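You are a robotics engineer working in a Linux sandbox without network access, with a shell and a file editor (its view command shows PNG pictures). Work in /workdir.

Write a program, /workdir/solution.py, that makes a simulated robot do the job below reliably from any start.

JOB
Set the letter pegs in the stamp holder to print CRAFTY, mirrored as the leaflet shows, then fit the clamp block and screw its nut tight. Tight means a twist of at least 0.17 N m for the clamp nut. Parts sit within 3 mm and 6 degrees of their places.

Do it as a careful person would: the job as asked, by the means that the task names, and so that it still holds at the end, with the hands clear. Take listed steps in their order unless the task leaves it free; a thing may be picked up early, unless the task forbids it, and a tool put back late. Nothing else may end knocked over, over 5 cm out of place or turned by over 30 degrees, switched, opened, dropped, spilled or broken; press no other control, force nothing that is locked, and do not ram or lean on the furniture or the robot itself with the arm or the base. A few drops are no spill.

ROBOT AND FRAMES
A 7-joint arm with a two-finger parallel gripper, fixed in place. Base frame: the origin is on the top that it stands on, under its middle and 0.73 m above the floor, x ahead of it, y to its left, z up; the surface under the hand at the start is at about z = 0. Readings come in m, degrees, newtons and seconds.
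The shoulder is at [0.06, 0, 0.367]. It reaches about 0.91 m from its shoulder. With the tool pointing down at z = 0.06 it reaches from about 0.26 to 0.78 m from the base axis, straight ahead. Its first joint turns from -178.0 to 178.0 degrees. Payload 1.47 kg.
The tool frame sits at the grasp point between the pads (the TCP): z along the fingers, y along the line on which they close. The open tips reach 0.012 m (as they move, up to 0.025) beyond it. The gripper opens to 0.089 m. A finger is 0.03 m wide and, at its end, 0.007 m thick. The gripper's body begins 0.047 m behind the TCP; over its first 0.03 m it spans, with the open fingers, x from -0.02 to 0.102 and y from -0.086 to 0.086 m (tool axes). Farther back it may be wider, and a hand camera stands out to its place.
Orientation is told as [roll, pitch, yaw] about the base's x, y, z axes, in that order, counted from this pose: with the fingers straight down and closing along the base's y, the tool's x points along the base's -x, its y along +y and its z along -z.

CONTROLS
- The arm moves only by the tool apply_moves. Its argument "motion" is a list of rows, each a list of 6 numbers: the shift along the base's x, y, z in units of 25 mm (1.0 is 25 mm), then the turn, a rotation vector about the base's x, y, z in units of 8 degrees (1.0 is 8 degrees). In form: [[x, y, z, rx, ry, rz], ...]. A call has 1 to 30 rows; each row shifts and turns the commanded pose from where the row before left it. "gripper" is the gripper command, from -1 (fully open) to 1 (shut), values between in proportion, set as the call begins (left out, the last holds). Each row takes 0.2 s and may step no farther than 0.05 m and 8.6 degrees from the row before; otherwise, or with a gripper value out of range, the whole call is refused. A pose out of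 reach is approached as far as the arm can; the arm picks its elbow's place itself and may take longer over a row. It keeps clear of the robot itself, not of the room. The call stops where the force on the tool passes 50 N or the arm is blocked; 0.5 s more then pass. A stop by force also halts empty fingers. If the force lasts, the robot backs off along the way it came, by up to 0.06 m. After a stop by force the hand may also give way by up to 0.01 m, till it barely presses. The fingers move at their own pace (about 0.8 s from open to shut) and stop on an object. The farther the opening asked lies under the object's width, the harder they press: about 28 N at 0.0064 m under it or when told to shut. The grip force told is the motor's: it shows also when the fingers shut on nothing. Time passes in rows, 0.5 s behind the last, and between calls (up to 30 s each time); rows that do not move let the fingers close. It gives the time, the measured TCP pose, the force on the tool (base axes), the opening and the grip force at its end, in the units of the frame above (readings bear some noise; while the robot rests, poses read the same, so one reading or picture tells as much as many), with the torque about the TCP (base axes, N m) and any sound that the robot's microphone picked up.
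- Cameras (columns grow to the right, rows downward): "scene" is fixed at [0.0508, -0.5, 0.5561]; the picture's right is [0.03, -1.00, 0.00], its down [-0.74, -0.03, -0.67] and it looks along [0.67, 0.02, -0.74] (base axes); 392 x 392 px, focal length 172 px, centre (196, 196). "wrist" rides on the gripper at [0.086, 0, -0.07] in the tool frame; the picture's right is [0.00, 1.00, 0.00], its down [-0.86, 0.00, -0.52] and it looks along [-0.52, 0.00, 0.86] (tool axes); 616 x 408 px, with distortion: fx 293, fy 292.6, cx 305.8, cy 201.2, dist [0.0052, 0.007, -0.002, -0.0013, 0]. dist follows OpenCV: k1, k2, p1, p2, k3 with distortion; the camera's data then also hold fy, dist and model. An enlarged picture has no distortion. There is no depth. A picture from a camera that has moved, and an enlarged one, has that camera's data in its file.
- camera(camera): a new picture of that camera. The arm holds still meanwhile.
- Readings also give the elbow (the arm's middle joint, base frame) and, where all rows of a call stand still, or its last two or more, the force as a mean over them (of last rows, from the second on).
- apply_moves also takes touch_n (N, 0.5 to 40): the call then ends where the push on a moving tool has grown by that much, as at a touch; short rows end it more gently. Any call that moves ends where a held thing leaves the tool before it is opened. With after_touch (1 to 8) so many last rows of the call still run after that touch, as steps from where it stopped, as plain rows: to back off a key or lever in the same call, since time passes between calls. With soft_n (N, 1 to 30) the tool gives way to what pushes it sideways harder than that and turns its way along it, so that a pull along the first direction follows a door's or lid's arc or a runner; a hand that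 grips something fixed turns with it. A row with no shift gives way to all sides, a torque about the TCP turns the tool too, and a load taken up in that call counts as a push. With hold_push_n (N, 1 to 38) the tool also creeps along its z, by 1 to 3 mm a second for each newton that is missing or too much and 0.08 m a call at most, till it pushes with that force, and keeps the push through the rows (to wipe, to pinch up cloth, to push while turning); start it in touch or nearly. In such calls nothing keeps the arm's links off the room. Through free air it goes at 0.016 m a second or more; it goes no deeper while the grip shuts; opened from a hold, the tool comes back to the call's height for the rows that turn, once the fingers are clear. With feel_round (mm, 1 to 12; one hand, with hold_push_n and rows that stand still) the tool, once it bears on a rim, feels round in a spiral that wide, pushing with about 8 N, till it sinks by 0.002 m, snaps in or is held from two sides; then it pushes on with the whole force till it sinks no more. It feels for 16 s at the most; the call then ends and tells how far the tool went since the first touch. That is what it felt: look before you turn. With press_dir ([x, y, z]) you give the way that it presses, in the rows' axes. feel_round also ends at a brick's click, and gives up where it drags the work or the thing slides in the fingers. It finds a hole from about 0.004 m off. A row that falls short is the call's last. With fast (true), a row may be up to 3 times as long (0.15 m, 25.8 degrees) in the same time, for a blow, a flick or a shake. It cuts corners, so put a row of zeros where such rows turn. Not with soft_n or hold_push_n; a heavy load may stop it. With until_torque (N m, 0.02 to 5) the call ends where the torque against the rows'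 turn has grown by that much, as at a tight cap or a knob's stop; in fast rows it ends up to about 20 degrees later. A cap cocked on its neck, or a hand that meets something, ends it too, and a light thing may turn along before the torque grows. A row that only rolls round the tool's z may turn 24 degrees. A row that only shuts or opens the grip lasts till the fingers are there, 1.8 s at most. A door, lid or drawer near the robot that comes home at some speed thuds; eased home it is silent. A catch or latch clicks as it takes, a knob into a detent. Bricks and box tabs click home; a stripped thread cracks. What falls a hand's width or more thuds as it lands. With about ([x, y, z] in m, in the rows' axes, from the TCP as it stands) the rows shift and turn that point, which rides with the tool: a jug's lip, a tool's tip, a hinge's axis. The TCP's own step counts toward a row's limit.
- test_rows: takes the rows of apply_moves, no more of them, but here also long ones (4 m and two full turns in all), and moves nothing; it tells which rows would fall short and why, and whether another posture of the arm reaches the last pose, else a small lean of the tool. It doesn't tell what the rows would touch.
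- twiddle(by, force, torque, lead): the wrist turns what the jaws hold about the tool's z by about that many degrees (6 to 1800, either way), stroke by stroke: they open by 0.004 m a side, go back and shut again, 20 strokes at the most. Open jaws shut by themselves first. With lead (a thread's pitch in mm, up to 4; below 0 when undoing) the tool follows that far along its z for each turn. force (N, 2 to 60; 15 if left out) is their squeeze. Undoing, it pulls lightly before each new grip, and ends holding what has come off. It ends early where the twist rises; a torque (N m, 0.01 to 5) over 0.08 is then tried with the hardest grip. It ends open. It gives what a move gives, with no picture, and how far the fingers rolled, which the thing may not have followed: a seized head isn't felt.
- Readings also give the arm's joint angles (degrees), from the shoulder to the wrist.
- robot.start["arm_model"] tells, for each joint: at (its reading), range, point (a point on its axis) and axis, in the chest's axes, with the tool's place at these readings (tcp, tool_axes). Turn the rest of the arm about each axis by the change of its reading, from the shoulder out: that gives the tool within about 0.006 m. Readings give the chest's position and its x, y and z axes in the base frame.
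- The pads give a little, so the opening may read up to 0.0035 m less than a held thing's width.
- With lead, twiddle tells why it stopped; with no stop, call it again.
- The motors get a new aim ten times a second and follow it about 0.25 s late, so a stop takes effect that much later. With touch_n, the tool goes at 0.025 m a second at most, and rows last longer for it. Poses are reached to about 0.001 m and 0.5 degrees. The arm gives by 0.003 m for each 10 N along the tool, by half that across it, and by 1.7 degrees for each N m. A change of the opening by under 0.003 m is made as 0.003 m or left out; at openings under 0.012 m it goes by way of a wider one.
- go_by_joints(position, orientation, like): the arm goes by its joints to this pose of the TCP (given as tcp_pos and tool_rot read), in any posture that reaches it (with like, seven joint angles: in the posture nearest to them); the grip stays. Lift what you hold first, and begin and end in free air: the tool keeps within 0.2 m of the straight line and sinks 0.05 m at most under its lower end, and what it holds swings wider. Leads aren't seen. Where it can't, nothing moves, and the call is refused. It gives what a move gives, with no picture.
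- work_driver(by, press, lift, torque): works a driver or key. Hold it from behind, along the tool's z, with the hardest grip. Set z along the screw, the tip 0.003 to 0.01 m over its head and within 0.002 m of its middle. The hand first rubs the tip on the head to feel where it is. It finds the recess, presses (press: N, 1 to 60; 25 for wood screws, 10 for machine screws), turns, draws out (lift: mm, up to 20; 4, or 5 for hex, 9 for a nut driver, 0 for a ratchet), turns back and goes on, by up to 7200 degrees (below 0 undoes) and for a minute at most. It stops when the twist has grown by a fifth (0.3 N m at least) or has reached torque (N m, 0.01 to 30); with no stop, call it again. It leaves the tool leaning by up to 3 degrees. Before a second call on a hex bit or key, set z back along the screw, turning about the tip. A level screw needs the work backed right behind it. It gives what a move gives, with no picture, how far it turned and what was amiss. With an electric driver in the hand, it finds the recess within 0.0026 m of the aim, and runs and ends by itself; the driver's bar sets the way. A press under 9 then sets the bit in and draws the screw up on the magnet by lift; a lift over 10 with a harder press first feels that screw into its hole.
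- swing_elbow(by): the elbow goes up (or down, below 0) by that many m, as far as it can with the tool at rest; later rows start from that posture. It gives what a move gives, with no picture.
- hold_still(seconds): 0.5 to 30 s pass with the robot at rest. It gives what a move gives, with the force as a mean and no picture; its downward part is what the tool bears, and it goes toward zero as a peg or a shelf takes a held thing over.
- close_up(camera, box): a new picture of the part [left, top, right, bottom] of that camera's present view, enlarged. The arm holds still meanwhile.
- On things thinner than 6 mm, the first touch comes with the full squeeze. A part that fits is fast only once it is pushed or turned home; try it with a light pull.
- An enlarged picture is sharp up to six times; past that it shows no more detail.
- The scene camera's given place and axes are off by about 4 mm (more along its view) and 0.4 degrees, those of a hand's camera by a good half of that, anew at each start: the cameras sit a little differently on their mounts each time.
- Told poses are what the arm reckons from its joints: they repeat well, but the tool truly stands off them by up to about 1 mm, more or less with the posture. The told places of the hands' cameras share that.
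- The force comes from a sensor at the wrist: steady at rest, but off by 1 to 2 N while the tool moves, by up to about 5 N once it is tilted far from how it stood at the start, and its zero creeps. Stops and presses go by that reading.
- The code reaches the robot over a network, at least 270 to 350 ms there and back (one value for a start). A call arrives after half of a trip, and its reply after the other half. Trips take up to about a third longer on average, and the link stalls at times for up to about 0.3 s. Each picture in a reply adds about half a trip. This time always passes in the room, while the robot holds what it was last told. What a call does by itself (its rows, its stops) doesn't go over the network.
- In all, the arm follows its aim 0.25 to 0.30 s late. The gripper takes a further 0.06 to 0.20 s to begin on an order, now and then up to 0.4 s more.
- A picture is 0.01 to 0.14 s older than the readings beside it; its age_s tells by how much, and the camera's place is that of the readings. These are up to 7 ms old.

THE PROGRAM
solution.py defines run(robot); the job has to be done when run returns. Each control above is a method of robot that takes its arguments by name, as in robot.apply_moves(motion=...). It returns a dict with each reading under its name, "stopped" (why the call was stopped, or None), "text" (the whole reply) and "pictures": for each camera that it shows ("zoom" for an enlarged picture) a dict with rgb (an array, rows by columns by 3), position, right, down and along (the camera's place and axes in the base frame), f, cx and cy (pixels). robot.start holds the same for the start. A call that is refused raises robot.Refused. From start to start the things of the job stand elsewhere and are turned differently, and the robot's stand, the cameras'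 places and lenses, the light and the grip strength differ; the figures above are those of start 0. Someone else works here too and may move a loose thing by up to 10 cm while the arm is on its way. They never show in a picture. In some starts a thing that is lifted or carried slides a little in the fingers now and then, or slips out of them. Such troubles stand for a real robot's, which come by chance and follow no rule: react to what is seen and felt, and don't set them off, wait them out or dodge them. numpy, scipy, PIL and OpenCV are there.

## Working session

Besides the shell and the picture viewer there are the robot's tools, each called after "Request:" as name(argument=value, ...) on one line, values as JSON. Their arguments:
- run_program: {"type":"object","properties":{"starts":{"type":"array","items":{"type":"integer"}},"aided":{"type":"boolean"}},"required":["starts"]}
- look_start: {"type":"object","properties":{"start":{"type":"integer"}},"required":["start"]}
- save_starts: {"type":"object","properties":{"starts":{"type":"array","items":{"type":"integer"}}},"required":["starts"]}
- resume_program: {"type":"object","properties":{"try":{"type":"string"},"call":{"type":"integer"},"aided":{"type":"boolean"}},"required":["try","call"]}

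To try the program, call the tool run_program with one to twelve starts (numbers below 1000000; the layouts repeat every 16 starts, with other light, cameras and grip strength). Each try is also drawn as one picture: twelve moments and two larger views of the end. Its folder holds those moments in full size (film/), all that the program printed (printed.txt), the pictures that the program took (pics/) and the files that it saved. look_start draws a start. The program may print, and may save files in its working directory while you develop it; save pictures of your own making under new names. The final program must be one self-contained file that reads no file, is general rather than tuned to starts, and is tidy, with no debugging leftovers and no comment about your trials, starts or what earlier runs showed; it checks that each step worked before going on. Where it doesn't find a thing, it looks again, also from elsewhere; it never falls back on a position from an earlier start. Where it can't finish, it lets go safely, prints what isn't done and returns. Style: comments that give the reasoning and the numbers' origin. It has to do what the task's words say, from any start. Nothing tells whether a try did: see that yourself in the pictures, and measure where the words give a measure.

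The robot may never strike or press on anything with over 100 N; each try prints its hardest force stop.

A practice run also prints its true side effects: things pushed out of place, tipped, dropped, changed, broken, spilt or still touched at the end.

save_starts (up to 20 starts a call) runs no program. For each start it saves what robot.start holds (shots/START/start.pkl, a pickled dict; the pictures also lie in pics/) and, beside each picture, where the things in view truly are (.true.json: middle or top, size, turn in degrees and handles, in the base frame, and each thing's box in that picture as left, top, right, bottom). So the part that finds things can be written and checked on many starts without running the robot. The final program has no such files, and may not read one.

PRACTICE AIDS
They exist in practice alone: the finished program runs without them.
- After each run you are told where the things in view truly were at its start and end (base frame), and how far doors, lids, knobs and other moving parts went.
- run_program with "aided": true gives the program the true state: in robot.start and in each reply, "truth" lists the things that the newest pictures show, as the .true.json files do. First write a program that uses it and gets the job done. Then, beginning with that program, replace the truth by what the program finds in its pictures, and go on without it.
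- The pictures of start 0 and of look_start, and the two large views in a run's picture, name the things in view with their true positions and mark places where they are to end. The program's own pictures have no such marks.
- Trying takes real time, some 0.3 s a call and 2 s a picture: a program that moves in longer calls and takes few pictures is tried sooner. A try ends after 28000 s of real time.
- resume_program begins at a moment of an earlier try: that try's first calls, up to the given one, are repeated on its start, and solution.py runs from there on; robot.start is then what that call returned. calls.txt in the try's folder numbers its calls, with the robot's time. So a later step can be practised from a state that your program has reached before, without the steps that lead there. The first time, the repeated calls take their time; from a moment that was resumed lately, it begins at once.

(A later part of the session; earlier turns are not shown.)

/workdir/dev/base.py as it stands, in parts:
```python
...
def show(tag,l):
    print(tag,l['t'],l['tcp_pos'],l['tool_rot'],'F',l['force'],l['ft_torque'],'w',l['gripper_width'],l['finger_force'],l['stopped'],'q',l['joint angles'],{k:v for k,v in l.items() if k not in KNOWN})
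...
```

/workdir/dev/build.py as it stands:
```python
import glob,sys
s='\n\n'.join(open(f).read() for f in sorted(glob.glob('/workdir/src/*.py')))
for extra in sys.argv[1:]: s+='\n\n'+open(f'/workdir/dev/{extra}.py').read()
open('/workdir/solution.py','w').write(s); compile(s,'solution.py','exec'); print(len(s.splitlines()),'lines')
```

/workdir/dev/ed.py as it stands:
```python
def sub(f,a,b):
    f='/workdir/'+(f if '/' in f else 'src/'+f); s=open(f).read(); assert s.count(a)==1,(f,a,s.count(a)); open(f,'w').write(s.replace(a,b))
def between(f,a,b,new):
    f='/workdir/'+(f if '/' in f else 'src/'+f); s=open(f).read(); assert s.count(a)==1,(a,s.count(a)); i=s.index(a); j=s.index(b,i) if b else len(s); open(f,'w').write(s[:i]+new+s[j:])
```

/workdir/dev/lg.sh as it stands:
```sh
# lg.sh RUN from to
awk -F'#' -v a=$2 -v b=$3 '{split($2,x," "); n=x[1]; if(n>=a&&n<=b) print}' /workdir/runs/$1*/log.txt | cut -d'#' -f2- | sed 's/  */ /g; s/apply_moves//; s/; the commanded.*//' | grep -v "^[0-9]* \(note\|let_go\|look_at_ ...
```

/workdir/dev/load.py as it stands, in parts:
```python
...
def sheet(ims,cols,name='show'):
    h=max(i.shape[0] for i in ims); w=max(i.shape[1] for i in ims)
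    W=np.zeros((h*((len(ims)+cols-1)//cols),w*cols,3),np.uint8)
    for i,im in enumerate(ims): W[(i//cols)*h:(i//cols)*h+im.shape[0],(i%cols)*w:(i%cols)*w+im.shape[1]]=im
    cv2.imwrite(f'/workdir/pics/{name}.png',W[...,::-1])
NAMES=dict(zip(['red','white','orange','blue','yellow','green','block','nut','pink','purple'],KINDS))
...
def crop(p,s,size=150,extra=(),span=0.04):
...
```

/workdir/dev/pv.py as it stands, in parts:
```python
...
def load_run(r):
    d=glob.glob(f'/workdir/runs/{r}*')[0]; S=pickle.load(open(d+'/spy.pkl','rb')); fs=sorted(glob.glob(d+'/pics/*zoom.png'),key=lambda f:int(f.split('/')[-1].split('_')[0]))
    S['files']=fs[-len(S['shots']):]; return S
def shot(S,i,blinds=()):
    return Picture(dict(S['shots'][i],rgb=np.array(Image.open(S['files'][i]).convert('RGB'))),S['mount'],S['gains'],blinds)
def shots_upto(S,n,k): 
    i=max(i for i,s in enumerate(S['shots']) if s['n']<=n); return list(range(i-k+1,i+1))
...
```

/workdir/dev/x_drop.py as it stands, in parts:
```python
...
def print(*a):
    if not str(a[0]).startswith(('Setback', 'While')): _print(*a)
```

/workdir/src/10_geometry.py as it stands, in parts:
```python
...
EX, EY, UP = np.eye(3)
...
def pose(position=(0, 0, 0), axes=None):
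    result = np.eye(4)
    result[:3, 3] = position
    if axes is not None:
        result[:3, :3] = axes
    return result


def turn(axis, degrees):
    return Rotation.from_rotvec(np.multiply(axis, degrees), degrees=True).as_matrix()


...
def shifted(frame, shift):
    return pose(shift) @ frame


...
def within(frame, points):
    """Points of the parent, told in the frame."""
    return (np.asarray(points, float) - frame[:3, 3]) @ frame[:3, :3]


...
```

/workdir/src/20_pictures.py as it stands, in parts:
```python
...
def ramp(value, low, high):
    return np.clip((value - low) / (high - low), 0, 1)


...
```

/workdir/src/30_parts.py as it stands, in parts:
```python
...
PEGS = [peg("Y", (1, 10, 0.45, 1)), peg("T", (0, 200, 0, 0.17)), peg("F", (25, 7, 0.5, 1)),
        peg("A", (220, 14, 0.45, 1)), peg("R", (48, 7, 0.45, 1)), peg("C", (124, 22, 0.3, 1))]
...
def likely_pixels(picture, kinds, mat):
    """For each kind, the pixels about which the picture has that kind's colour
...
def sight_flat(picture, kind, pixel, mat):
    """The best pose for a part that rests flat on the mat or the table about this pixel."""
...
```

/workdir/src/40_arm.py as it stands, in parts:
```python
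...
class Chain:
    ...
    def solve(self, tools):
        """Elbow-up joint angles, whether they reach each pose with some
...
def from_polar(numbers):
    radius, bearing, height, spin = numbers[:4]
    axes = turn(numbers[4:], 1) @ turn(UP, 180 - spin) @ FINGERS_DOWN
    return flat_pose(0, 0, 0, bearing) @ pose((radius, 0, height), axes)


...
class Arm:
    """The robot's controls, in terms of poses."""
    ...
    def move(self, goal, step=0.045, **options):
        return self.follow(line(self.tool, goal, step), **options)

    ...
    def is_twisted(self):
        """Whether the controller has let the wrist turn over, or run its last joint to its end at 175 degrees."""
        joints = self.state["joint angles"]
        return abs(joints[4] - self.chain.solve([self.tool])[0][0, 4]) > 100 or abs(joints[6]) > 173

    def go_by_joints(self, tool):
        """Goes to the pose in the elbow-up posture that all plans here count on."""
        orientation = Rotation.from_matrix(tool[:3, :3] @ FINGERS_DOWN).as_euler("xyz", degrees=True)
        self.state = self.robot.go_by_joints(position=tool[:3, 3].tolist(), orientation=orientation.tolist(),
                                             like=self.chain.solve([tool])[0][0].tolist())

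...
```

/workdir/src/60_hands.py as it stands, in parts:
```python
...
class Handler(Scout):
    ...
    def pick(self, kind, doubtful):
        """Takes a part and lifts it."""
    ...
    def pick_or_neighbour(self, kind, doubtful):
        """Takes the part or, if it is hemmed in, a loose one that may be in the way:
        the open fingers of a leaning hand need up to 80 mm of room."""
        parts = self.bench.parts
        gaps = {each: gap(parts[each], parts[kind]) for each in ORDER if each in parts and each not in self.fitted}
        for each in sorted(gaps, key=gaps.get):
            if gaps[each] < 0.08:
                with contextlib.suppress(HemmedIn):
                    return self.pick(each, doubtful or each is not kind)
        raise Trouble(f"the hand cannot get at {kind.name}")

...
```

```bash
cd /workdir; sh dev/lg.sh 038_start84 256 339 | grep -v "^[0-9]* \(pick\|bring\)" | cut -c1-150
```

```text
258 .  {'gripper': 1.0} z0.1178 w0.0000 F [0.08, 0.09, -0.02] q7 4 
258 !! FORCED DROP peg F
258 !! peg F is not in the fingers
258 recover
261 search peg F
265 = peg C 0.93 at [160.3 17.8 23. ] err [-0.3 0. 0. ] dyaw -0.1 tilt 0/0
265 make_out peg F
265 ~ askew x1 peg F 0.84 [100. 100. 10. 0. 63.] at [-16.8 116.9 20.9] err [5.6 0.1 5.7] dyaw 178.7 tilt 40/90
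265 ~ askew x1 peg F 0.84 [100. 100. 11. 0. 70.] at [-16.5 114.8 19.6] err [ 3.8 -0.1 3.8] dyaw 179.9 tilt 77/90
265 examine peg F
274 ~ askew x3 peg F 0.98 [ 98. 96. 0. 50. 100.] at [-16.8 113.2 16.8] err [ 0.3 -0.1 0.8] dyaw -0.2 tilt 90/90
274 review
277 ~ seated 0.97 [100. 89. 0. 50. 68.]
277 = True [-0.1 0.3 0. ] err [-0.1 -1.2 -0. ] dyaw -0.0 tilt 0/0
277 ~ seated 0.94 [ 98. 88. 8. 50. 100.]
277 = True [-0.4 0.1 0. ] err [ 0.7 -0.8 -0. ] dyaw -0.0 tilt 0/0
277 examine peg F
286 ~ askew x3 peg F 0.96 [ 97. 93. 0. 50. 100.] at [-16.8 113.4 16.8] err [ 0.4 -0.1 0.8] dyaw -0.3 tilt 90/90
290 = peg F 1.00 at [-16.8 113.8 16. ] err [ 0.8 -0.2 0. ] dyaw -0.1 tilt 90/90
290 = turning w 16 hold [-2. 0. 23.] pitch 20
292 .  {'touch_n': 5} z0.0374 w0.0288 F [0.58, 1.2, 0.8] q7 54 
293 .  {'gripper': 1.0} z0.0375 w0.0155 F [0.56, 1.21, 0.82] q7 54 
294 .  {'touch_n': 12} z0.1039 w0.0155 F [0.58, 1.15, 0.65] q7 72 
294 set_down
296 .  {} z0.1511 w0.0000 F [0.2, 0.7, 0.8] q7 29 stopped in row 11: the held thing left the tool; t {'heard': 'thud'}
296 !! the way was cut short (stopped in row 11: the held thing left the tool
296 !! the way was cut short (stopped in row 11: the held thing left the tool
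296 recover
298 search peg F
302 = clamp block 0.74 at [-211.3 -30.7 16. ] err [ 0.5 -1.3 0. ] dyaw -0.1 tilt 0/0
302 review
305 ~ seated 0.98 [100. 95. 0. 50. 67.]
305 = True [-0.4 0.4 0. ] err [-0.5 -1.2 -0. ] dyaw -0.0 tilt 0/0
305 ~ seated 0.95 [ 92. 100. 8. 50. 100.]
305 = True [-0.6 0.2 0. ] err [ 0.3 -0.9 -0. ] dyaw -0.0 tilt 0/0
305 examine peg F
314 ~ askew x3 peg F 0.97 [ 99. 93. 0. 50. 100.] at [-36.1 107.4 16.5] err [ 0.5 -0.8 0.5] dyaw -0.0 tilt 90/90
319 = peg F 0.87 at [-36.1 108.3 16. ] err [ 1.4 -0.9 0. ] dyaw 0.2 tilt 90/90
319 = turning w 16 hold [-6. 0. 25.] pitch 50
321 .  {'touch_n': 5} z0.0364 w0.0288 F [0.79, 1.83, 1.93] q7 -11 
322 .  {'gripper': 1.0} z0.0364 w0.0155 F [0.79, 1.88, 1.98] q7 -11 
323 .  {'touch_n': 12} z0.1035 w0.0155 F [0.87, 2.13, 1.75] q7 2 
323 set_down
324 untwist
326 recover
327 set_down
328 untwist
334 review
334 untwist
336 !! by joints [-54.5, -16.3, 0.2, 138.5, 0.1, 57.6, -7.0]
336 examine peg T
336 search peg T
336 make_out peg T
336 make_out peg T
336 make_out peg T
336 make_out peg T
336 make_out peg T
336 make_out peg T
336 make_out peg T
336 make_out peg T
336 make_out peg T
336 make_out peg T
336 make_out peg T
336 make_out peg T
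336 make_out peg T
336 make_out peg T
336 make_out peg T
336 make_out peg T
336 make_out peg T
336 make_out peg T
336 make_out peg T
336 make_out peg T
336 make_out peg T
336 make_out peg T
336 make_out peg T
336 make_out peg T
336 make_out peg T
336 make_out peg T
336 make_out peg T
336 make_out peg T
336 recover
```

```bash
cd /workdir
python - <<'EOF'
import pickle
d=pickle.load(open('/workdir/runs/038_start91/spy.pkl','rb'))
last=None
for s in d['shots']:
    t=s['truth'].get('pink letter peg')
    if t and (t['centre'],t['tilt'])!=last: last=(t['centre'],t['tilt']); print(s['n'],last)
    elif t: n=s['n']
    if t: print(s['n'],end=' ')
EOF
echo; grep -n "FORCED" runs/038_start91/log.txt | cut -c1-80; grep -n "" runs/038_start84/calls.txt | sed -n 322,339p | tr '\n' ';'; sed -n '/^def sight_parts/,/^def /p' src/30_parts.py
```

```text
6 ([0.26, -0.495, 0.024], 0)
6 7 10 11 14 15 18 19 24 27 30 33 37 44 54 55 59 60 63 64 68 71 74 77 80 83 87 95 104 111 118 122 129 139 140 143 146 149 152 157 164 172 177 180 184 191 200 207 214 219 227 237 238 241 244 247 250 254 261 270 277 284 287 300 317 326 333 343 344 347 348 352 353 356 357 360 363 366 369 373 380 389 396 403 408 415 425 426 429 432 435 438 442 449 457 460 463 467 474 483 490 497 501 509 518 519 522 525 530 533 537 544 552 555 558 562 569 578 585 592 595 599 609 610 613 616 619 623 627 635 645 ([0.233, -0.528, 0.014], 90)
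645 646 649 652 655 658 662 671 677 680 684 687 691 698 708 715 725 726 729 732 735 738 741 742 746 753 761 764 767 771 778 787 794 821 
30:  82.3 #48   !! FORCED DROP peg Y
101: 246.1 #133  !! FORCED DROP peg T
183: 441.7 #231  !! FORCED DROP peg F
273: 652.6 #337  !! FORCED DROP peg A
353: 800.0 #419  !! FORCED DROP peg R
442: 984.0 #513  !! FORCED DROP peg C
589:1217.0 #639  !! FORCED DROP clamp block
666:1366.5 #719  !! FORCED DROP clamp nut
322:322 603.6 s apply_moves;323:323 607.5 s apply_moves;324:324 608.9 s swing_elbow;325:325 611.1 s apply_moves;326:326 612.7 s apply_moves;327:327 614.0 s swing_elbow;328:328 616.0 s apply_moves;329:329 617.8 s apply_moves;330:330 619.4 s apply_moves;331:331 621.0 s apply_moves;332:332 622.6 s apply_moves;333:333 624.7 s apply_moves;334:334 628.4 s go_by_joints;335:335 630.9 s apply_moves;336:336 632.0 s apply_moves;337:337 634.0 s apply_moves;def sight_parts(pictures, kinds, mat, known):
    """The best sighting of each kind that the pictures bear out: where it was
    known to be, or flat somewhere else. A patch of a picture counts for one part
    only, the one that fits it best."""
    sightings = [sight_flat(picture, kind, pixel, mat)
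                 for picture in pictures for kind, pixel in likely_pixels(picture, kinds, mat)]
    for each in sightings:
        each.score -= 0.05 * (each.kind in known)       # it takes more to believe that a part has moved
    for picture, kind in itertools.product(pictures, kinds):
        if kind in known and colour_match(picture, kind, known[kind])[2] > 0.3:
            sightings.append(sight_near([picture], kind, known[kind]))
            sightings[-1].score += 0.1 * (sightings[-1].in_sight - 0.8)
    found = {}
    for each in sorted(sightings, key=lambda each: -each.score):
        picture = each.pictures[0]
        ground = picture.on_level(picture.pixels(each.frame[:3, 3]), 0)
        taken = [(other.frame, other.kind.half) for other in found.values()]
        if each.score > SURE and each.kind not in found and not hidden(picture.eye, ground, taken):
            found[each.kind] = each
    return found
```

```bash
cd /workdir; sed -n 1,215p src/30_parts.py
```

```text
# ---------------------------------------------------------------- the parts

def arc_stroke():
    angles = np.radians(np.linspace(-132, 132, 12))
    return np.c_[-0.7 + 5.2 * np.cos(angles), 6.4 * np.sin(angles)]


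# The raised, mirrored letters as strokes (mm), seen from above with their tops toward +y.
STEM = [(4.5, -6.5), (4.5, 6.5)]
BOWL = [(4.5, 6.5), (-2, 6.5), (-4.4, 3.2), (-2, 0), (4.5, 0)]
BARS = [[(4.5, 6.5), (-4.5, 6.5)], [(4.5, 0), (-2.9, 0)]]
STROKES = {
    "C": [arc_stroke()],
    "R": [STEM, BOWL, [(0.2, 0), (-4.5, -6.4)]],
    "A": [[(-4.5, -6.5), (0, 6.5), (4.5, -6.5)], [(-2.9, -2.2), (2.9, -2.2)]],
    "F": [STEM, *BARS],
    "T": [BARS[0], [(0, 6.5), (0, -6.4)]],
    "Y": [[(-4.5, 6.5), (0, 0.3), (4.5, 6.5)], [(0, 0.3), (0, -6.4)]],
    "P": [STEM, BOWL],
    "E": [STEM, *BARS, [(4.5, -6.5), (-4.5, -6.5)]]}
HOLE_X = 0.013      # the block's hole, from the block's middle


class Kind:
    """What one part looks like. Its own z is up when it sits in the holder.

    colours are (hue, hue tolerance, least saturation, most saturation); marks are
    dark points (letter or holes) on the top and the underside; twins are the turns
    that leave its outline the same, and rests the ways in which it can lie; the
    relief (edge lines) is what stands out from its body on one end."""

    def __init__(self, name, section, half_height, colours, marks, twins, rests, relief=()):
        self.name, self.colours, self.marks, self.twins, self.rests = name, colours, marks, twins, rests
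        self.is_round = len(section) > 4
        self.half = np.r_[section.max(0), half_height]
        # Rounded edges put the outline 0.2 mm inside the box.
        body = prism(section - 0.0002 * np.sign(section), 0.0002 - half_height, half_height - 0.0002)
        self.edges, self.sparse_edges = Edges(body, 0.002), Edges(body, 0.005)
        self.all_edges = Edges([*body, *relief], 0.002)
        self.hull = np.vstack([Edges(prism(section, -half_height, half_height), 0.002).points, self.all_edges.points])
        self.box = slab(*zip(self.hull.min(0), self.hull.max(0)))
        self.corners = np.array([(*point, z) for z in (self.hull[:, 2].min(), self.hull[:, 2].max()) for point in section])
        self.relief_side = np.sign(self.box[0][2, 3])
        # The skin: points on the faces, 2 mm in from the edges, with their normals.
        rim = self.sparse_edges
        self.skin = np.vstack([(rim.points - 0.002 * way)[~rim.is_round] for way in (rim.right, rim.left)])
        self.normals = np.vstack([way[~rim.is_round] for way in (rim.left, rim.right)])

    def likeness(self, rgb):
        hsv = cv2.cvtColor(np.float32(rgb).reshape(-1, 1, 3), cv2.COLOR_RGB2HSV).reshape(rgb.shape)
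        match = np.max([ramp(np.abs(wrap(hsv[..., 0] - hue)), 1.6 * tolerance, tolerance)
                        * ramp(hsv[..., 1], least - 0.1, least) * ramp(hsv[..., 1], most + 0.1, most)
                        for hue, tolerance, least, most in self.colours], 0)
        # Brass and pale wood lose their colour where they are overexposed.
        return np.maximum(match, 0.8 * ramp(rgb[..., 1], 205, 230) * (30 < self.colours[0][0] < 50))

    def depth_below(self, axes):
        """How far the part reaches below its middle when it is turned so."""
        return -(self.hull @ axes[2]).min()


def peg(letter, colour):
    """A peg of 16 x 20 x 34 mm with its letter, 2.7 mm wide and 2 mm high, on top."""
    pieces = []
    for stroke in STROKES[letter]:
        for a, b in zip(stroke, stroke[1:]):
            points = np.linspace((*a, 19), (*b, 19), 1 + round(np.linalg.norm(np.subtract(a, b)) / 1.5)) / 1000
            pieces += zip(points, points[1:])
    marks, relief = np.mean(pieces, 1), []
    for a, b in pieces + [piece[::-1] for piece in pieces]:
        out = unit(np.cross(b - a, UP))
        a, b = a + 0.00135 * out, b + 0.00135 * out
        if np.linalg.norm(marks - (a + b) / 2, axis=1).min() > 0.0013:
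            relief += [(a, b, out, UP, True), (a - 0.002 * UP, b - 0.002 * UP, out, -UP, True)]
    return Kind(f"peg {letter}", rectangle(0.008, 0.010), 0.017, [colour], marks, relief=relief,
                twins=[np.eye(3), *(turn(axis, 180) for axis in (EX, EY, UP))],
                rests=[np.eye(3), turn(EX, 90), turn(EY, 90)])


def holes(x, *heights):
    return np.array([(*point, z) for z in heights for point in circle(0.002, x, 8)])


# From the closed end to the stud. Seen from above the word runs from right to left, as on the leaflet.
PEGS = [peg("Y", (1, 10, 0.45, 1)), peg("T", (0, 200, 0, 0.17)), peg("F", (25, 7, 0.5, 1)),
        peg("A", (220, 14, 0.45, 1)), peg("R", (48, 7, 0.45, 1)), peg("C", (124, 22, 0.3, 1))]
SPARE_PEGS = [peg("P", (332, 16, 0.25, 0.55)), peg("E", (262, 16, 0.3, 1))]
BLOCK = Kind("clamp block", rectangle(0.025, 0.010), 0.010, [(38, 14, 0.15, 0.5)], holes(HOLE_X, -0.010, 0.010),
             twins=[turn(EX, roll) @ turn(UP, yaw) for roll in (0, 90) for yaw in (0, 180)],
             rests=[np.eye(3), turn(EY, 90)])
# A knurled disc, 9 mm thick, on a hub of 3 mm. It looks olive where it mirrors the mat.
HUB_LINES = prism(circle(0.007), -0.0075, -0.0045)[1::3]
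HUB_EDGES = Edges(HUB_LINES, 0.002)
NUT = Kind("clamp nut", circle(0.0125), 0.0045, [(42, 9, 0.5, 1), (70, 18, 0.5, 1)], holes(0, -0.0075, 0.0045),
           twins=[np.eye(3), turn(EX, 180)], rests=[turn(EX, roll) for roll in (0, 90, 180)], relief=HUB_LINES)
ORDER = [*PEGS, BLOCK, NUT]
KINDS = ORDER + SPARE_PEGS
SURE = 0.66         # a part scores 0.75 to 1, and what merely resembles one 0.6 at most


def hub_contrast(picture, frame):
    """Up to 0.5 if the near edge of the nut's hub shows where it should, and down to -0.5 if not."""
    facing = np.sum(unit(within(frame, picture.eye) - HUB_EDGES.points) * HUB_EDGES.left, -1) > 0.15
    seen = facing & picture.shows(carry(frame, HUB_EDGES.points), [(frame, NUT.half)])
    if not seen.any():
        return 0.0
    pixels, across = (each[seen] for each in HUB_EDGES.in_picture(picture, frame))
    return np.sum(nearest_edges(picture, pixels, across, 2, sided=False)[1] - 0.5) / max(seen.sum(), 8)


def mark_contrast(picture, kind, frame):
    """Up to 0.5 if the marks in sight are dark, down to -0.5 if they are not,
    and 0 if they face away."""
    eye, total = within(frame, picture.eye), hub_contrast(picture, frame) if kind is NUT else 0.0
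    for side in (-1, 1):
        marks = carry(frame, kind.marks[kind.marks[:, 2] * side > 0])
        face = carry(frame, kind.skin[kind.normals[:, 2] * side > 0.5])
        # A face of the nut that mirrors the mat is no brighter than its hole.
        if len(marks) and (kind is not NUT or side * frame[2, 2] > 0.5):
            bright = np.percentile(sample(picture.rgb, picture.pixels(face)).max(-1), 60) + 1
            dark = ramp(sample(picture.rgb, picture.pixels(marks)).max(-1) / bright, 0.85, 0.65)
            facing = ramp(side * unit(eye - side * kind.half[2] * UP)[2], 0.3, 0.42)
            total += facing * np.mean((dark - 0.5) * picture.shows(marks))
    return total


def likeliest_twin(pictures, kind, frame):
    return max((frame @ pose(axes=twin) for twin in kind.twins),
               key=lambda twin: sum(mark_contrast(picture, kind, twin) for picture in pictures))


def colour_match(picture, kind, frame):
    """How far the part's colour fills its outline and goes on past it, and the
    share of the part that is in sight."""
    eye, points = within(frame, picture.eye), carry(frame, kind.skin)
    facing = np.maximum(np.sum(unit(eye - kind.skin) * kind.normals, -1), 0)
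    weight = facing * picture.shows(points)
    inside = weight @ kind.likeness(sample(picture.rgb, picture.pixels(points))) / (weight.sum() + 1e-6)
    rim = kind.edges.points[kind.edges.seen_from(eye)[1]]
    outside = kind.likeness(sample(picture.rgb, picture.pixels(carry(frame, rim + 0.004 * unit(rim))))).mean()
    return inside, outside, weight.sum() / facing.sum()


class Sighting:
    """A part's pose as found in pictures, and how well they bear it out."""

    def __init__(self, kind, frame, pictures, edge_share):
        self.kind, self.pictures, self.as_fitted = kind, pictures, frame
        twins = [frame @ pose(axes=twin) for twin in kind.twins]
        marks = [sum(mark_contrast(picture, kind, twin) for picture in pictures) for twin in twins]
        self.frame = twins[int(np.argmax(marks))]
        # Shade and glare change the marks' contrast by up to 0.15.
        self.twins = [twins[k] for k in np.argsort(marks)[::-1] if marks[k] > max(marks) - 0.15]
        colours = np.array([colour_match(picture, kind, frame) for picture in pictures])
        inside, outside, self.in_sight = np.average(colours, 0, colours[:, 2] + 1e-6)
        # Edges and marks alone could be another peg's; even in deep shade a third of the colour shows.
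        self.score = (0.55 * edge_share + 0.3 * inside - 0.1 * outside + 0.3 * np.clip(max(marks), -0.5, 0.5)
                      ) * ramp(self.in_sight, 0.1, 0.3) * ramp(inside, 0.05, 0.2)

    def frame_like(self, former):
        """Of the poses that look alike in the pictures, the one nearest to the former."""
        frames = self.twins
        if self.kind is BLOCK:
            frames = [frame @ pose(axes=turn(EX, 180 * (frame[2, 2] < -0.3))) for frame in frames]
            frames += [frame @ pose(axes=turn(EX, 180)) for frame in frames if frame[2, 2] < 0.3]
        if former is None:
            return frames[0]
        if self.kind.is_round:
            frames = [pose(frame[:3, 3], swing(former[:3, 2], frame[:3, 2]) @ former[:3, :3]) for frame in frames]
        return min(frames, key=lambda frame: np.linalg.norm(turn_between(former, frame)))


def best(sightings):
    return max(sightings, key=lambda each: each.score)


def likely_pixels(picture, kinds, mat):
    """For each kind, the pixels about which the picture has that kind's colour
    and stands out from the mat or the table."""
    small = cv2.resize(picture.rgb, None, fx=0.25, fy=0.25, interpolation=cv2.INTER_AREA)
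    pixels = np.stack(np.meshgrid(*map(np.arange, small.shape[1::-1])), -1) * 4 + 1.5
    points = picture.on_level(pixels, MAT_TOP)
    outside = beyond_mat(mat, points)
    in_sight = picture.shows(points)
    millimetre = 0.001 / 4 / np.median(picture.pixel_size(points))
    odd, pad = np.ones(outside.shape), min(int(35 * millimetre), 120)
    for ground, edge in ((outside < 0, outside < 0.004), (outside > 0, outside > -0.004)):
        if np.any(ground & in_sight):
            usual = np.median(small[ground & in_sight], axis=0)
            plain = np.where((ground & in_sight)[..., None], small, usual) - usual
            plain = np.clip(np.pad(plain, ((pad, pad), (pad, pad), (0, 0))) + usual, 0, 255)
            around = cv2.medianBlur(np.uint8(plain), 2 * pad + 1)[pad:-pad, pad:-pad]
            differs = ramp(np.linalg.norm(small - around, axis=-1) / (around.mean(-1) + 25), 0.1, 0.3)
            odd = np.where(edge, np.minimum(odd, differs), odd)
    for kind in kinds:
        evidence = cv2.GaussianBlur(kind.likeness(small) * odd * in_sight, (0, 0), 7 * millimetre)
        for _ in range(5):
            best = np.unravel_index(evidence.argmax(), evidence.shape)
            if evidence[best] > 0.15:
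                yield kind, pixels[best]
                evidence[np.linalg.norm(points - points[best], axis=-1) < 0.028] = 0


class Patch:
    """A square of a picture, redrawn at about 1 mm a pixel for trying many poses."""

    HALF, SLIDE = 72, 22

    def __init__(self, picture, kind, point):
        self.picture, self.kind, self.pixel = picture, kind, picture.pixels(point)
        self.scale = 0.001 / picture.pixel_size(point)
        grid = np.stack(np.meshgrid(*[np.arange(-self.HALF, self.HALF + 1)] * 2), -1)
        rgb = sample(cv2.GaussianBlur(picture.rgb, (0, 0), 0.4 * self.scale), self.pixel + self.scale * grid)
        down, right = np.gradient(np.log(rgb + 20), axis=(0, 1))
        layers = []
```

```bash
cd /workdir; ls runs/038_start67/pics | sed -n '/^\(19[01]\|25[56]\|32[0-4]\)/p'; python - <<'EOF'
from PIL import Image
import glob
fs=[glob.glob(f'/workdir/runs/038_start67/pics/{n}_*.png')[0] for n in (190,191,321,324)]
ims=[Image.open(f).convert('RGB') for f in fs]; print([i.size for i in ims])
W=Image.new('RGB',(1232,816))
for k,i in enumerate(ims): i.thumbnail((616,408)); W.paste(i,(616*(k%2),408*(k//2)))
W.save('/workdir/pics/show.png')
EOF
sed -n 215,400p src/30_parts.py | sed -n '/^def fit_flat/,$p' | head -5; sed -n '/^def white_balance/,/^def /p' src/*.py; sed -n '/^class Picture/,/def pixels/p' src/20_pictures.py
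```

```text
255_zoom.json
255_zoom.png
324_zoom.json
324_zoom.png
def white_balance(pictures, mat):
    """Gains that take the camera's colour cast out, judged by the mat."""
    grid = np.stack(np.meshgrid(np.linspace(-0.28, 0.28, 30), np.linspace(-0.11, 0.11, 12), MAT_TOP), -1)
    points = carry(mat, grid.reshape(-1, 3))
    colours = np.vstack([sample(p.rgb, p.pixels(points))[p.shows(points)] for p in pictures])
    return MAT_COLOUR / np.median(colours / (colours[:, 1:2] + 1), axis=0)


def fit_mat(pictures, mat):
class Picture:
    """A picture without distortion. Blinds are boxes that hide what is behind."""

    def __init__(self, data, mount=np.eye(4), gains=1.0, blinds=()):
        self.rgb = cv2.GaussianBlur(np.float32(data["rgb"] * gains), (0, 0), 0.7)
        self.told = pose(data["position"], np.transpose([data["right"], data["down"], data["along"]]))
        self.camera = self.told @ mount
        self.focal = data["f"]
        self.centre = np.array([data["cx"], data["cy"]]) - 0.5     # as array indices
        self.blinds = list(blinds)

    @property
    def eye(self):
        return self.camera[:3, 3]

    def pixels(self, points, camera=None):Traceback (most recent call last):
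  File "<stdin>", line 3, in <module>
IndexError: list index out of range
```

View /workdir/pics/show.png

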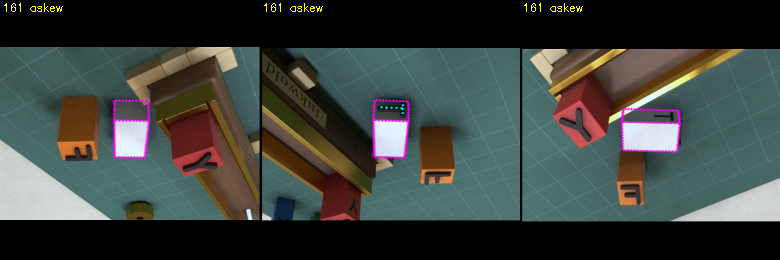

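```bash
cd /workdir; ls runs/038_start67/pics | grep png | awk -F_ '$1>180 && $1<335 {printf "%s ", $1}'; python - <<'EOF'
from PIL import Image
import glob
fs=sorted(glob.glob('/workdir/runs/038_start67/pics/*_zoom.png'))
def near(n): return min(fs,key=lambda f:abs(int(f.split('/')[-1].split('_')[0])-n))
ims=[Image.open(near(n)).convert('RGB') for n in (188.9,190.4,255,324)]; print([near(n) for n in (188.9,190.4,255,324)])
W=Image.new('RGB',(1232,816))
for k,i in enumerate(ims): i.thumbnail((616,408)); W.paste(i,(616*(k%2),408*(k//2)))
W.save('/workdir/pics/show.png')
EOF
```

```text
185 186 189 193 196 199 203 206 210 225 226 229 233 236 239 243 248 251 252 255 260 264 267 268 272 275 278 281 285 292 295 296 299 302 306 309 312 316 324 332 ['/workdir/runs/038_start67/pics/189_zoom.png', '/workdir/runs/038_start67/pics/189_zoom.png', '/workdir/runs/038_start67/pics/255_zoom.png', '/workdir/runs/038_start67/pics/324_zoom.png']
```

View /workdir/pics/show.png

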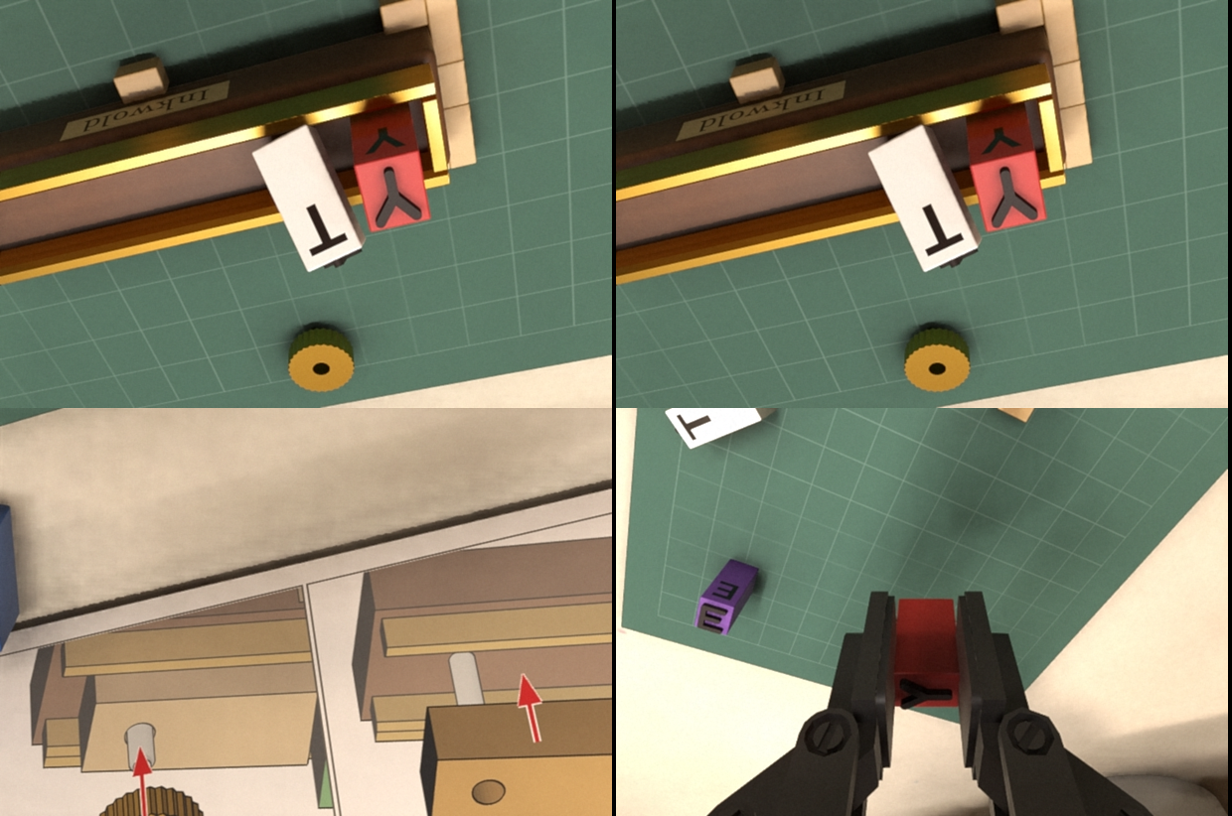

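```bash
cd /workdir; cat dev/pv.py | head -30; cat dev/load.py; sed -n '/^def sight_near/,/^def sight_parts/p' src/30_parts.py | head -150
```

```text
# pv.py RUN cols span call [call...]: crops of the fits recorded by the spy, with the fitted edges
exec(open('/workdir/dev/load.py').read())
import json
from PIL import Image
def load_run(r):
    d=glob.glob(f'/workdir/runs/{r}*')[0]; S=pickle.load(open(d+'/spy.pkl','rb')); fs=sorted(glob.glob(d+'/pics/*zoom.png'),key=lambda f:int(f.split('/')[-1].split('_')[0]))
    S['files']=fs[-len(S['shots']):]; return S
def shot(S,i,blinds=()):
    return Picture(dict(S['shots'][i],rgb=np.array(Image.open(S['files'][i]).convert('RGB'))),S['mount'],S['gains'],blinds)
def shots_upto(S,n,k): 
    i=max(i for i,s in enumerate(S['shots']) if s['n']<=n); return list(range(i-k+1,i+1))
def by_name(n): return next(k for k in KINDS if k.name==n)
class Fake: pass
if __name__=='__main__' and len(sys.argv)>4:
    S=load_run(sys.argv[1]); ims=[]
    for n in map(int,sys.argv[4:]):
        for st in S['state']:
            if st[1]==n:
                for i in shots_upto(S,n,len(st[3]) if st[0]=='askew' else 1):
                    s=Fake(); s.kind=by_name(st[2]); s.frame=st[-1]; ims.append(crop(shot(S,i),s,260,[f'{n} {st[0]}'],float(sys.argv[3])))
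    sheet(ims,int(sys.argv[2]))
import glob,pickle,sys,time
def source(*skip):
    return '\n\n'.join(open(f).read() for f in sorted(glob.glob('/workdir/src/*.py')) if not any(s in f for s in skip))
exec(source())
np.set_printoptions(precision=2,suppress=True,linewidth=170)
def data(n): return pickle.load(open(f'/workdir/data/{n}.pkl','rb'))
def true_holder(d):
    h=d['truth']['stamp holder']; return flat_pose(h['centre'][0],h['centre'][1],0,h['yaw'])
def draw(p,items,k=2):
    im=cv2.resize(np.clip(p.rgb,0,255).astype(np.uint8),None,fx=k,fy=k,interpolation=cv2.INTER_CUBIC)
    for pts,col in items:
        for u in p.pixels(pts):
            if np.abs(u).max()<5000: cv2.circle(im,tuple(int(round(v)) for v in ((u+0.5)*k-0.5)*16),16,col,-1,cv2.LINE_AA,4)
    return im
def sheet(ims,cols,name='show'):
    h=max(i.shape[0] for i in ims); w=max(i.shape[1] for i in ims)
    W=np.zeros((h*((len(ims)+cols-1)//cols),w*cols,3),np.uint8)
    for i,im in enumerate(ims): W[(i//cols)*h:(i//cols)*h+im.shape[0],(i%cols)*w:(i%cols)*w+im.shape[1]]=im
    cv2.imwrite(f'/workdir/pics/{name}.png',W[...,::-1])
NAMES=dict(zip(['red','white','orange','blue','yellow','green','block','nut','pink','purple'],KINDS))
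def kind_of(name): return next(k for c,k in NAMES.items() if c in name.split())
def true_name(kind): c=next(c for c,k in NAMES.items() if k is kind); return 'clamp '+c if c in('block','nut') else c+' letter peg'
def crop(p,s,size=150,extra=(),span=0.04):
    k=s.kind; p=p or s.pictures[0]; c=p.pixels(s.frame[:3,3]); r=span/p.pixel_size(s.frame[:3,3]); z=size/2/r
    M=np.array([[z,0,size/2-z*c[0]],[0,z,size/2-z*c[1]]]); im=cv2.warpAffine(np.clip(p.rgb,0,255).astype(np.uint8),M,(size,size),flags=cv2.INTER_CUBIC)
    seen=k.edges.seen_from(within(s.frame,p.eye))[0]
    for pts,col in ((k.edges.points[seen],(255,0,255)),(k.marks[k.marks[:,2]*within(s.frame,p.eye)[2]>0][::2],(0,255,255))):
        for u in p.pixels(carry(s.frame,pts)): cv2.circle(im,tuple(int(v) for v in (M@np.r_[u,1])*16),8,col,-1,cv2.LINE_AA,4)
    for i,t in enumerate(extra): cv2.putText(im,t,(2,11+12*i),0,0.36,(255,255,0),1)
    return im

_Sighting = Sighting
class Sighting(_Sighting):
    def __init__(s, kind, frame, pictures, e): _Sighting.__init__(s, kind, frame, pictures, e); s._e = e
    @property
    def terms(s):
        c = np.array([colour_match(p, s.kind, s.as_fitted) for p in s.pictures]); c = np.average(c, 0, c[:, 2] + 1e-6)
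        return np.array([s._e, c[0], c[1], sum(mark_contrast(p, s.kind, s.frame) for p in s.pictures), c[2]])
def sight_near(pictures, kind, frame):
    """Fits a part of which the height and the tilt are known."""
    def place(numbers):
        return pose(frame[:3, 3] + (*numbers[:2], 0), turn(UP, numbers[2]) @ frame[:3, :3])

    return fit_part(pictures, kind, place, (0.005, 0.005, 10))


def sight_held(picture, kind, tool, hold, pivot):
    """Between flat pads a part can only slide along them and swivel about the
    line of the jaws. One picture tells distance poorly, so the part is taken to
    slide the way that its weight pulls. Far-off poses are tried if the expected
    one doesn't fit, and have to fit clearly better."""
    down = unit(-tool[2, :3] * (1, 0, 1))

    def fit(slide, swivel, spread):
        def place(numbers):
            return (tool @ pose(pivot + (slide + numbers[0]) * down + numbers[1] * EY, turn(EY, swivel + numbers[2]))
                    @ pose(-pivot) @ hold)

        return fit_part([picture], kind, place, (spread, 0.0005, 1000 * spread))

    expected = fit(0, 0, 0.002)
    if expected.score > 0.8:
        return expected
    other = best([fit(slide, swivel, 0.005) for slide in (0, 0.004, 0.008, 0.012) for swivel in (-30, -12, 0, 12, 30)])
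    return other if other.score > max(expected.score + 0.06, SURE) else expected


def sight_seated(picture, kind, seat):
    """Fits a part that should be in its seat; one that sits too high seems shifted."""
    def place(numbers):
        return seat @ pose((*numbers[:2], 0), turn(EY, numbers[2]))

    return fit_part([picture], kind, place, (0.003, 0.001, 2), reach=0.004)


def laid_flat(kind, frame, mat):
    """The nearest pose in which a part rests flat on the mat or the table."""
    up = frame[2, :3]
    if kind.is_round and abs(up[2]) < 0.7:
        up = up * (1, 1, 0)
    else:
        up = up * (np.arange(3) == np.abs(up).argmax())
    axes = swing(frame[:3, :3] @ up, UP) @ frame[:3, :3]
    if kind is BLOCK and axes[2, 2] < -0.5:     # the block is the same either way up
        axes = axes @ turn(EX, 180)
    support = MAT_TOP * (beyond_mat(mat, frame[:3, 3]) < 0)
    return pose((*frame[:2, 3], support + kind.depth_below(axes)), axes)


def sight_flat(picture, kind, pixel, mat):
    """The best pose for a part that rests flat on the mat or the table about this pixel."""
    point = picture.on_level(pixel, 0.018)
    patch, beyond, tries = Patch(picture, kind, point), beyond_mat(mat, point), []
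    for rest, (support, side) in itertools.product(kind.rests, ((MAT_TOP, -1), (0, 1))):
        if beyond * side > -0.015:
            yaws = [0] if kind.is_round and abs(rest[2, 2]) > 0.5 else range(0, 180, 10)
            middle = picture.on_level(pixel, support + kind.depth_below(rest))
            tries.append((*likely_poses([patch], middle, [turn(UP, yaw) @ rest for yaw in yaws])[0], side))
    top, sightings = max(each[0] for each in tries), []
    for score, frame, side in tries:
        if score > 0.75 * top:
            sighting = sight_near([picture], kind, likeliest_twin([picture], kind, frame))
            sighting.score *= ramp(sighting.in_sight, 0.2, 0.9)
            # On the mat a part needs its middle over it, and on the table all of its foot clear of it.
            foot = carry(sighting.frame, kind.hull if side > 0 else [(0, 0, 0)])
            sighting.score -= 0.1 * ramp(-(beyond_mat(mat, foot) * side).min(), 0, 0.003)
            sightings.append(sighting)
    return best(sightings)


# Turns spread so closely that, with a part's twins, one is within about 10 degrees of any.
ANY_TURNS = Rotation.random(700, random_state=0).as_matrix()
NUDGES = Rotation.from_rotvec(np.random.default_rng(0).normal(0, 6, (40, 3)), degrees=True).as_matrix()


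def sight_askew(pictures, kind, point, solids=()):
    """The best pose about a point for a part that may lean or lie on anything.
    It takes two pictures or more to tell its height. A pose that sinks into one
    of the solids gets a handicap."""
    patches = [Patch(picture, kind, point) for picture in pictures]
    rises = np.arange(-0.021, 0.022, 0.003) if len(pictures) > 1 else [0]
    choices = [NUDGES @ frame[:3, :3] for _, frame in likely_poses(patches, point, ANY_TURNS, rises)[:5]]
    # Most often it lies level after all, so each way of doing that is followed up too.
    choices += [[turn(UP, yaw) @ rest for yaw in range(0, 180, 6)] for rest in kind.rests]
    sightings = []
    for turns in choices:
        frame = likeliest_twin(pictures, kind, likely_poses(patches, point, turns, rises)[0][1])
        for reach in (0.003, 0.0015):
            def place(numbers):
                return pose(frame[:3, 3] + numbers[:3], turn(numbers[3:], 1) @ frame[:3, :3])

            sighting = fit_part(pictures, kind, place, (0.003, 0.003, 0.003, 6, 6, 6), reach)
            frame = sighting.frame
        sunk = -min([box_distance(*box, carry(frame, kind.hull)).min() for box in solids], default=0)
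        sighting.score -= 0.25 * ramp(sunk, 0.0015, 0.005)
        sightings.append(sighting)
    return best(sightings)


def sight_parts(pictures, kinds, mat, known):
```

```bash
cd /workdir; cat > dev/t_note.py <<'EOF'
# t_note.py RUN call count colours...: flat sightings of these kinds in the last shots up to that call
import sys
A=sys.argv[:]; sys.argv=A[:1]
exec(open('/workdir/dev/pv.py').read())
S=load_run(A[1]); mat=S['holder'].copy(); mat[2,3]=0; ims=[]
for i in shots_upto(S,int(A[2]),int(A[3])):
    p=shot(S,i)
    for kind,pixel in likely_pixels(p,[NAMES[c] for c in A[4:]],mat):
        s=sight_flat(p,kind,pixel,mat); at=within(mat,s.frame[:3,3])*1e3
        if s.score>.4:
            print(i,kind.name,'%.2f'%s.score,s.terms,at); ims.append(crop(p,s,200,[f'{kind.name} {s.score:.2f}']))
sheet(ims,6)
EOF
python dev/t_note.py 038_start67 191 2 white yellow block
```

```text
45 peg T 0.49 [0.52 1.   0.96 0.   1.  ] [-184.7   191.81   10.  ]
45 peg T 0.45 [0.46 0.93 0.89 0.   1.  ] [-134.94  191.91   10.  ]
45 peg T 0.43 [0.52 0.82 0.98 0.   1.  ] [-89.94 194.47  17.  ]
45 peg T 0.40 [0.44 0.85 0.95 0.   1.  ] [-147.96  196.23    8.  ]
45 peg R 0.79 [1.   0.78 0.   0.   1.  ] [-139.02   90.71   16.  ]
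45 clamp block 0.46 [0.57 0.66 0.59 0.   1.  ] [-176.14  198.5    10.  ]
45 clamp block 0.59 [0.5  0.57 0.04 0.5  1.  ] [-83.12   3.86  16.  ]
46 peg T 0.47 [0.48 1.   0.95 0.   1.  ] [-184.15  191.85   10.  ]
46 peg T 0.43 [0.39 1.   0.78 0.   1.  ] [-12.52 194.88  17.  ]
46 peg T 0.47 [0.47 1.   0.87 0.   1.  ] [-162.91  192.15   10.  ]
46 peg T 0.47 [0.48 1.   0.97 0.   1.  ] [-109.18  193.99   17.  ]
46 peg T 0.44 [0.56 0.77 0.97 0.   1.  ] [-80.28 197.25  10.  ]
46 peg R 0.77 [0.97 0.78 0.   0.   1.  ] [-138.91   90.68   16.  ]
46 peg R 0.44 [0.58 0.43 0.06 0.   1.  ] [-60.45  -1.26  14.  ]
46 clamp block 0.45 [0.58 0.62 0.57 0.   1.  ] [-175.97  198.5    10.  ]
46 clamp block 0.59 [0.47 0.61 0.04 0.5  1.  ] [-83.05   5.11  16.  ]
```

View /workdir/pics/show.png

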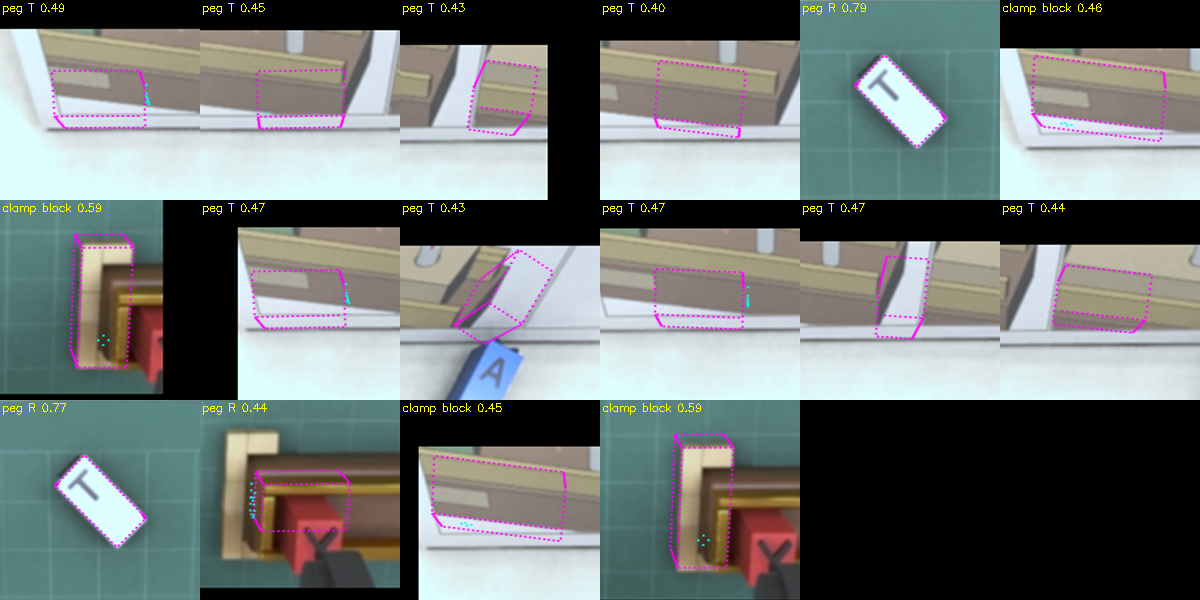

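```bash
cd /workdir; python - <<'EOF'
exec(open('/workdir/dev/ed.py').read())
sub('30_parts.py', '''        # Brass and pale wood lose their colour where they are overexposed.
        return np.maximum(match, 0.8 * ramp(rgb[..., 1], 205, 230) * (30 < self.colours[0][0] < 50))
''', '''        # Brass and pale wood lose their colour where they are overexposed; yellow only pales.
        hue, _, least, _ = self.colours[0]
        glare = ramp(rgb[..., 1], 205, 230) * (30 < hue < 50)
        return np.maximum(match, 0.8 * glare * (ramp(hsv[..., 1], 0.18, 0.28) if self in PEGS else 1))
''')
sub('30_parts.py', "        hue, _, least, _ = self.colours[0]\n        glare = ramp(rgb[..., 1], 205, 230) * (30 < hue < 50)\n", "        glare = ramp(rgb[..., 1], 205, 230) * (30 < self.colours[0][0] < 50)\n")
sub('30_parts.py', '''        for _ in range(5):
            best = np.unravel_index(evidence.argmax(), evidence.shape)
''', '''        # The paper and the table are much like the white peg, so the last turns go to the mat alone.
        for region in [True] * 5 + [outside < 0] * 2:
            evidence *= region
            best = np.unravel_index(evidence.argmax(), evidence.shape)
''')
sub('60_hands.py', '''        for each in sorted(gaps, key=gaps.get):
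            if gaps[each] < 0.08:
                with contextlib.suppress(HemmedIn):
                    return self.pick(each, doubtful or each is not kind)
''', '''        near = [each for each in sorted(gaps, key=gaps.get) if gaps[each] < 0.08]
        for each in near:
            with contextlib.suppress(HemmedIn):
                return self.pick(each, doubtful or each is not kind)
        # One of them may have been mistaken for another, so they are all looked for afresh.
        for each in near:
            parts.pop(each, None)
''')
EOF
python dev/t_note.py 038_start67 191 2 white yellow | grep -v "peg T 0.4"
cat > dev/x_probe.py <<'EOF'
def run(robot):
    np.set_printoptions(precision=1, suppress=True, linewidth=200)
    robot.start.setdefault('pictures', {})['wrist'] = robot.camera(camera='wrist')['pictures']['wrist']
    arm = Arm(robot)
    def show(tag):
        j, g, e, w = arm.chain.solve([arm.tool])
        print(tag, 'real', np.array(arm.state['joint angles']), 'mine', j[0], g, arm.state['tcp_pos'], arm.state['tool_rot'], arm.is_twisted())
    show('start')
    arm.move(shifted(arm.tool, 0.1 * UP) @ pose(axes=turn(UP, -15 * np.sign(arm.state["joint angles"][6]))), step=0.025); show('up')
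    for goal in (from_polar([0.414, -47.4, 0.3, 0, 0, 0, 0]), from_polar([0.5, -47.4, 0.35, 0, 0, 0, 0]), arm.tool):
        try: arm.go_by_joints(goal); show('done'); break
        except robot.Refused as e: print(e)
EOF
python dev/build.py x_probe
```

```text
45 peg T 0.62 [1.   0.25 0.01 0.   1.  ] [-139.04   90.72   16.  ]
45 peg R 0.71 [1.   0.52 0.   0.   1.  ] [-139.02   90.71   16.  ]
46 peg R 0.69 [0.97 0.52 0.   0.   1.  ] [-138.91   90.68   16.  ]
46 peg R 0.44 [0.58 0.43 0.06 0.   1.  ] [-60.45  -1.26  14.  ]
1989 lines
```

Request:
resume_program(try="038_start84", call=324, aided=true)

```text
start 84: the program ran to its end; ended at 613 s after 5 calls; force stops 0; side effects: st F is still touched; picture: runs/039_start84/film.png
truly, at the start (base frame, m): red letter peg middle [0.446, -0.448, 0.018], turned -4.0 degrees; white letter peg middle [0.405, -0.14, 0.024], turned -59.0 degrees; orange letter peg middle [0.107, -0.29, 0.018], turned -81.0 degrees; blue letter peg middle [0.39, -0.073, 0.024], turned 59.0 degrees; yellow letter peg middle [0.123, -0.58, 0.008], turned 74.0 degrees; green letter peg middle [0.298, -0.466, 0.024], turned -172.0 degrees; clamp block middle [0.249, -0.093, 0.016], turned 6.0 degrees; clamp nut middle [0.266, -0.582, 0.012], turned -172.0 degrees; pink letter peg middle [0.21, -0.445, 0.024], turned -90.0 degrees; stamp holder middle [0.28, -0.305, 0.033], turned -90.0 degrees; stamp project board middle [0.28, -0.305, 0.007], turned -90.0 degrees
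truly, at the end (base frame, m): white letter peg middle [0.28, -0.252, 0.046], turned -90.0 degrees; orange letter peg middle [0.387, -0.271, 0.183], turned -70.0 degrees; blue letter peg middle [0.39, -0.073, 0.024], turned 59.0 degrees; yellow letter peg middle [0.123, -0.58, 0.008], turned 74.0 degrees; green letter peg middle [0.298, -0.466, 0.024], turned -173.0 degrees; clamp block middle [0.249, -0.093, 0.016], turned 6.0 degrees; clamp nut middle [0.266, -0.582, 0.012], turned -173.0 degrees; stamp holder middle [0.28, -0.304, 0.033], turned -90.0 degrees; stamp project board middle [0.28, -0.305, 0.007], turned -90.0 degrees; stamp leaflet middle [0.572, -0.333, 0.133], turned -91.0 degrees; purple letter peg middle [0.35, -0.075, 0.024], turned 0.0 degrees; pink letter peg middle [0.21, -0.445, 0.024], turned -90.0 degrees; sample on an easel middle [0.56, -0.677, 0.119], turned -102.0 degrees
start real [-90.9  44.4  14.2 135.1 -92.6 -39.9   2.1] mine [ -67.6   20.1    9.6  144.    96.5   42.5 -159.6] [ True] [0.3733, -0.2719, 0.1034] [0.3, 49.7, -169.6] True
up real [ -88.4   26.    13.5  135.6 -105.2  -45.9   11.4] mine [ -60.2   -0.3    2.1  149.4   82.9   45.7 -153.1] [ True] [0.3735, -0.2722, 0.2037] [17.0, 47.6, -147.4] True
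it found no way there; nothing moved
it found no way there; nothing moved
it found no way there; nothing moved
```

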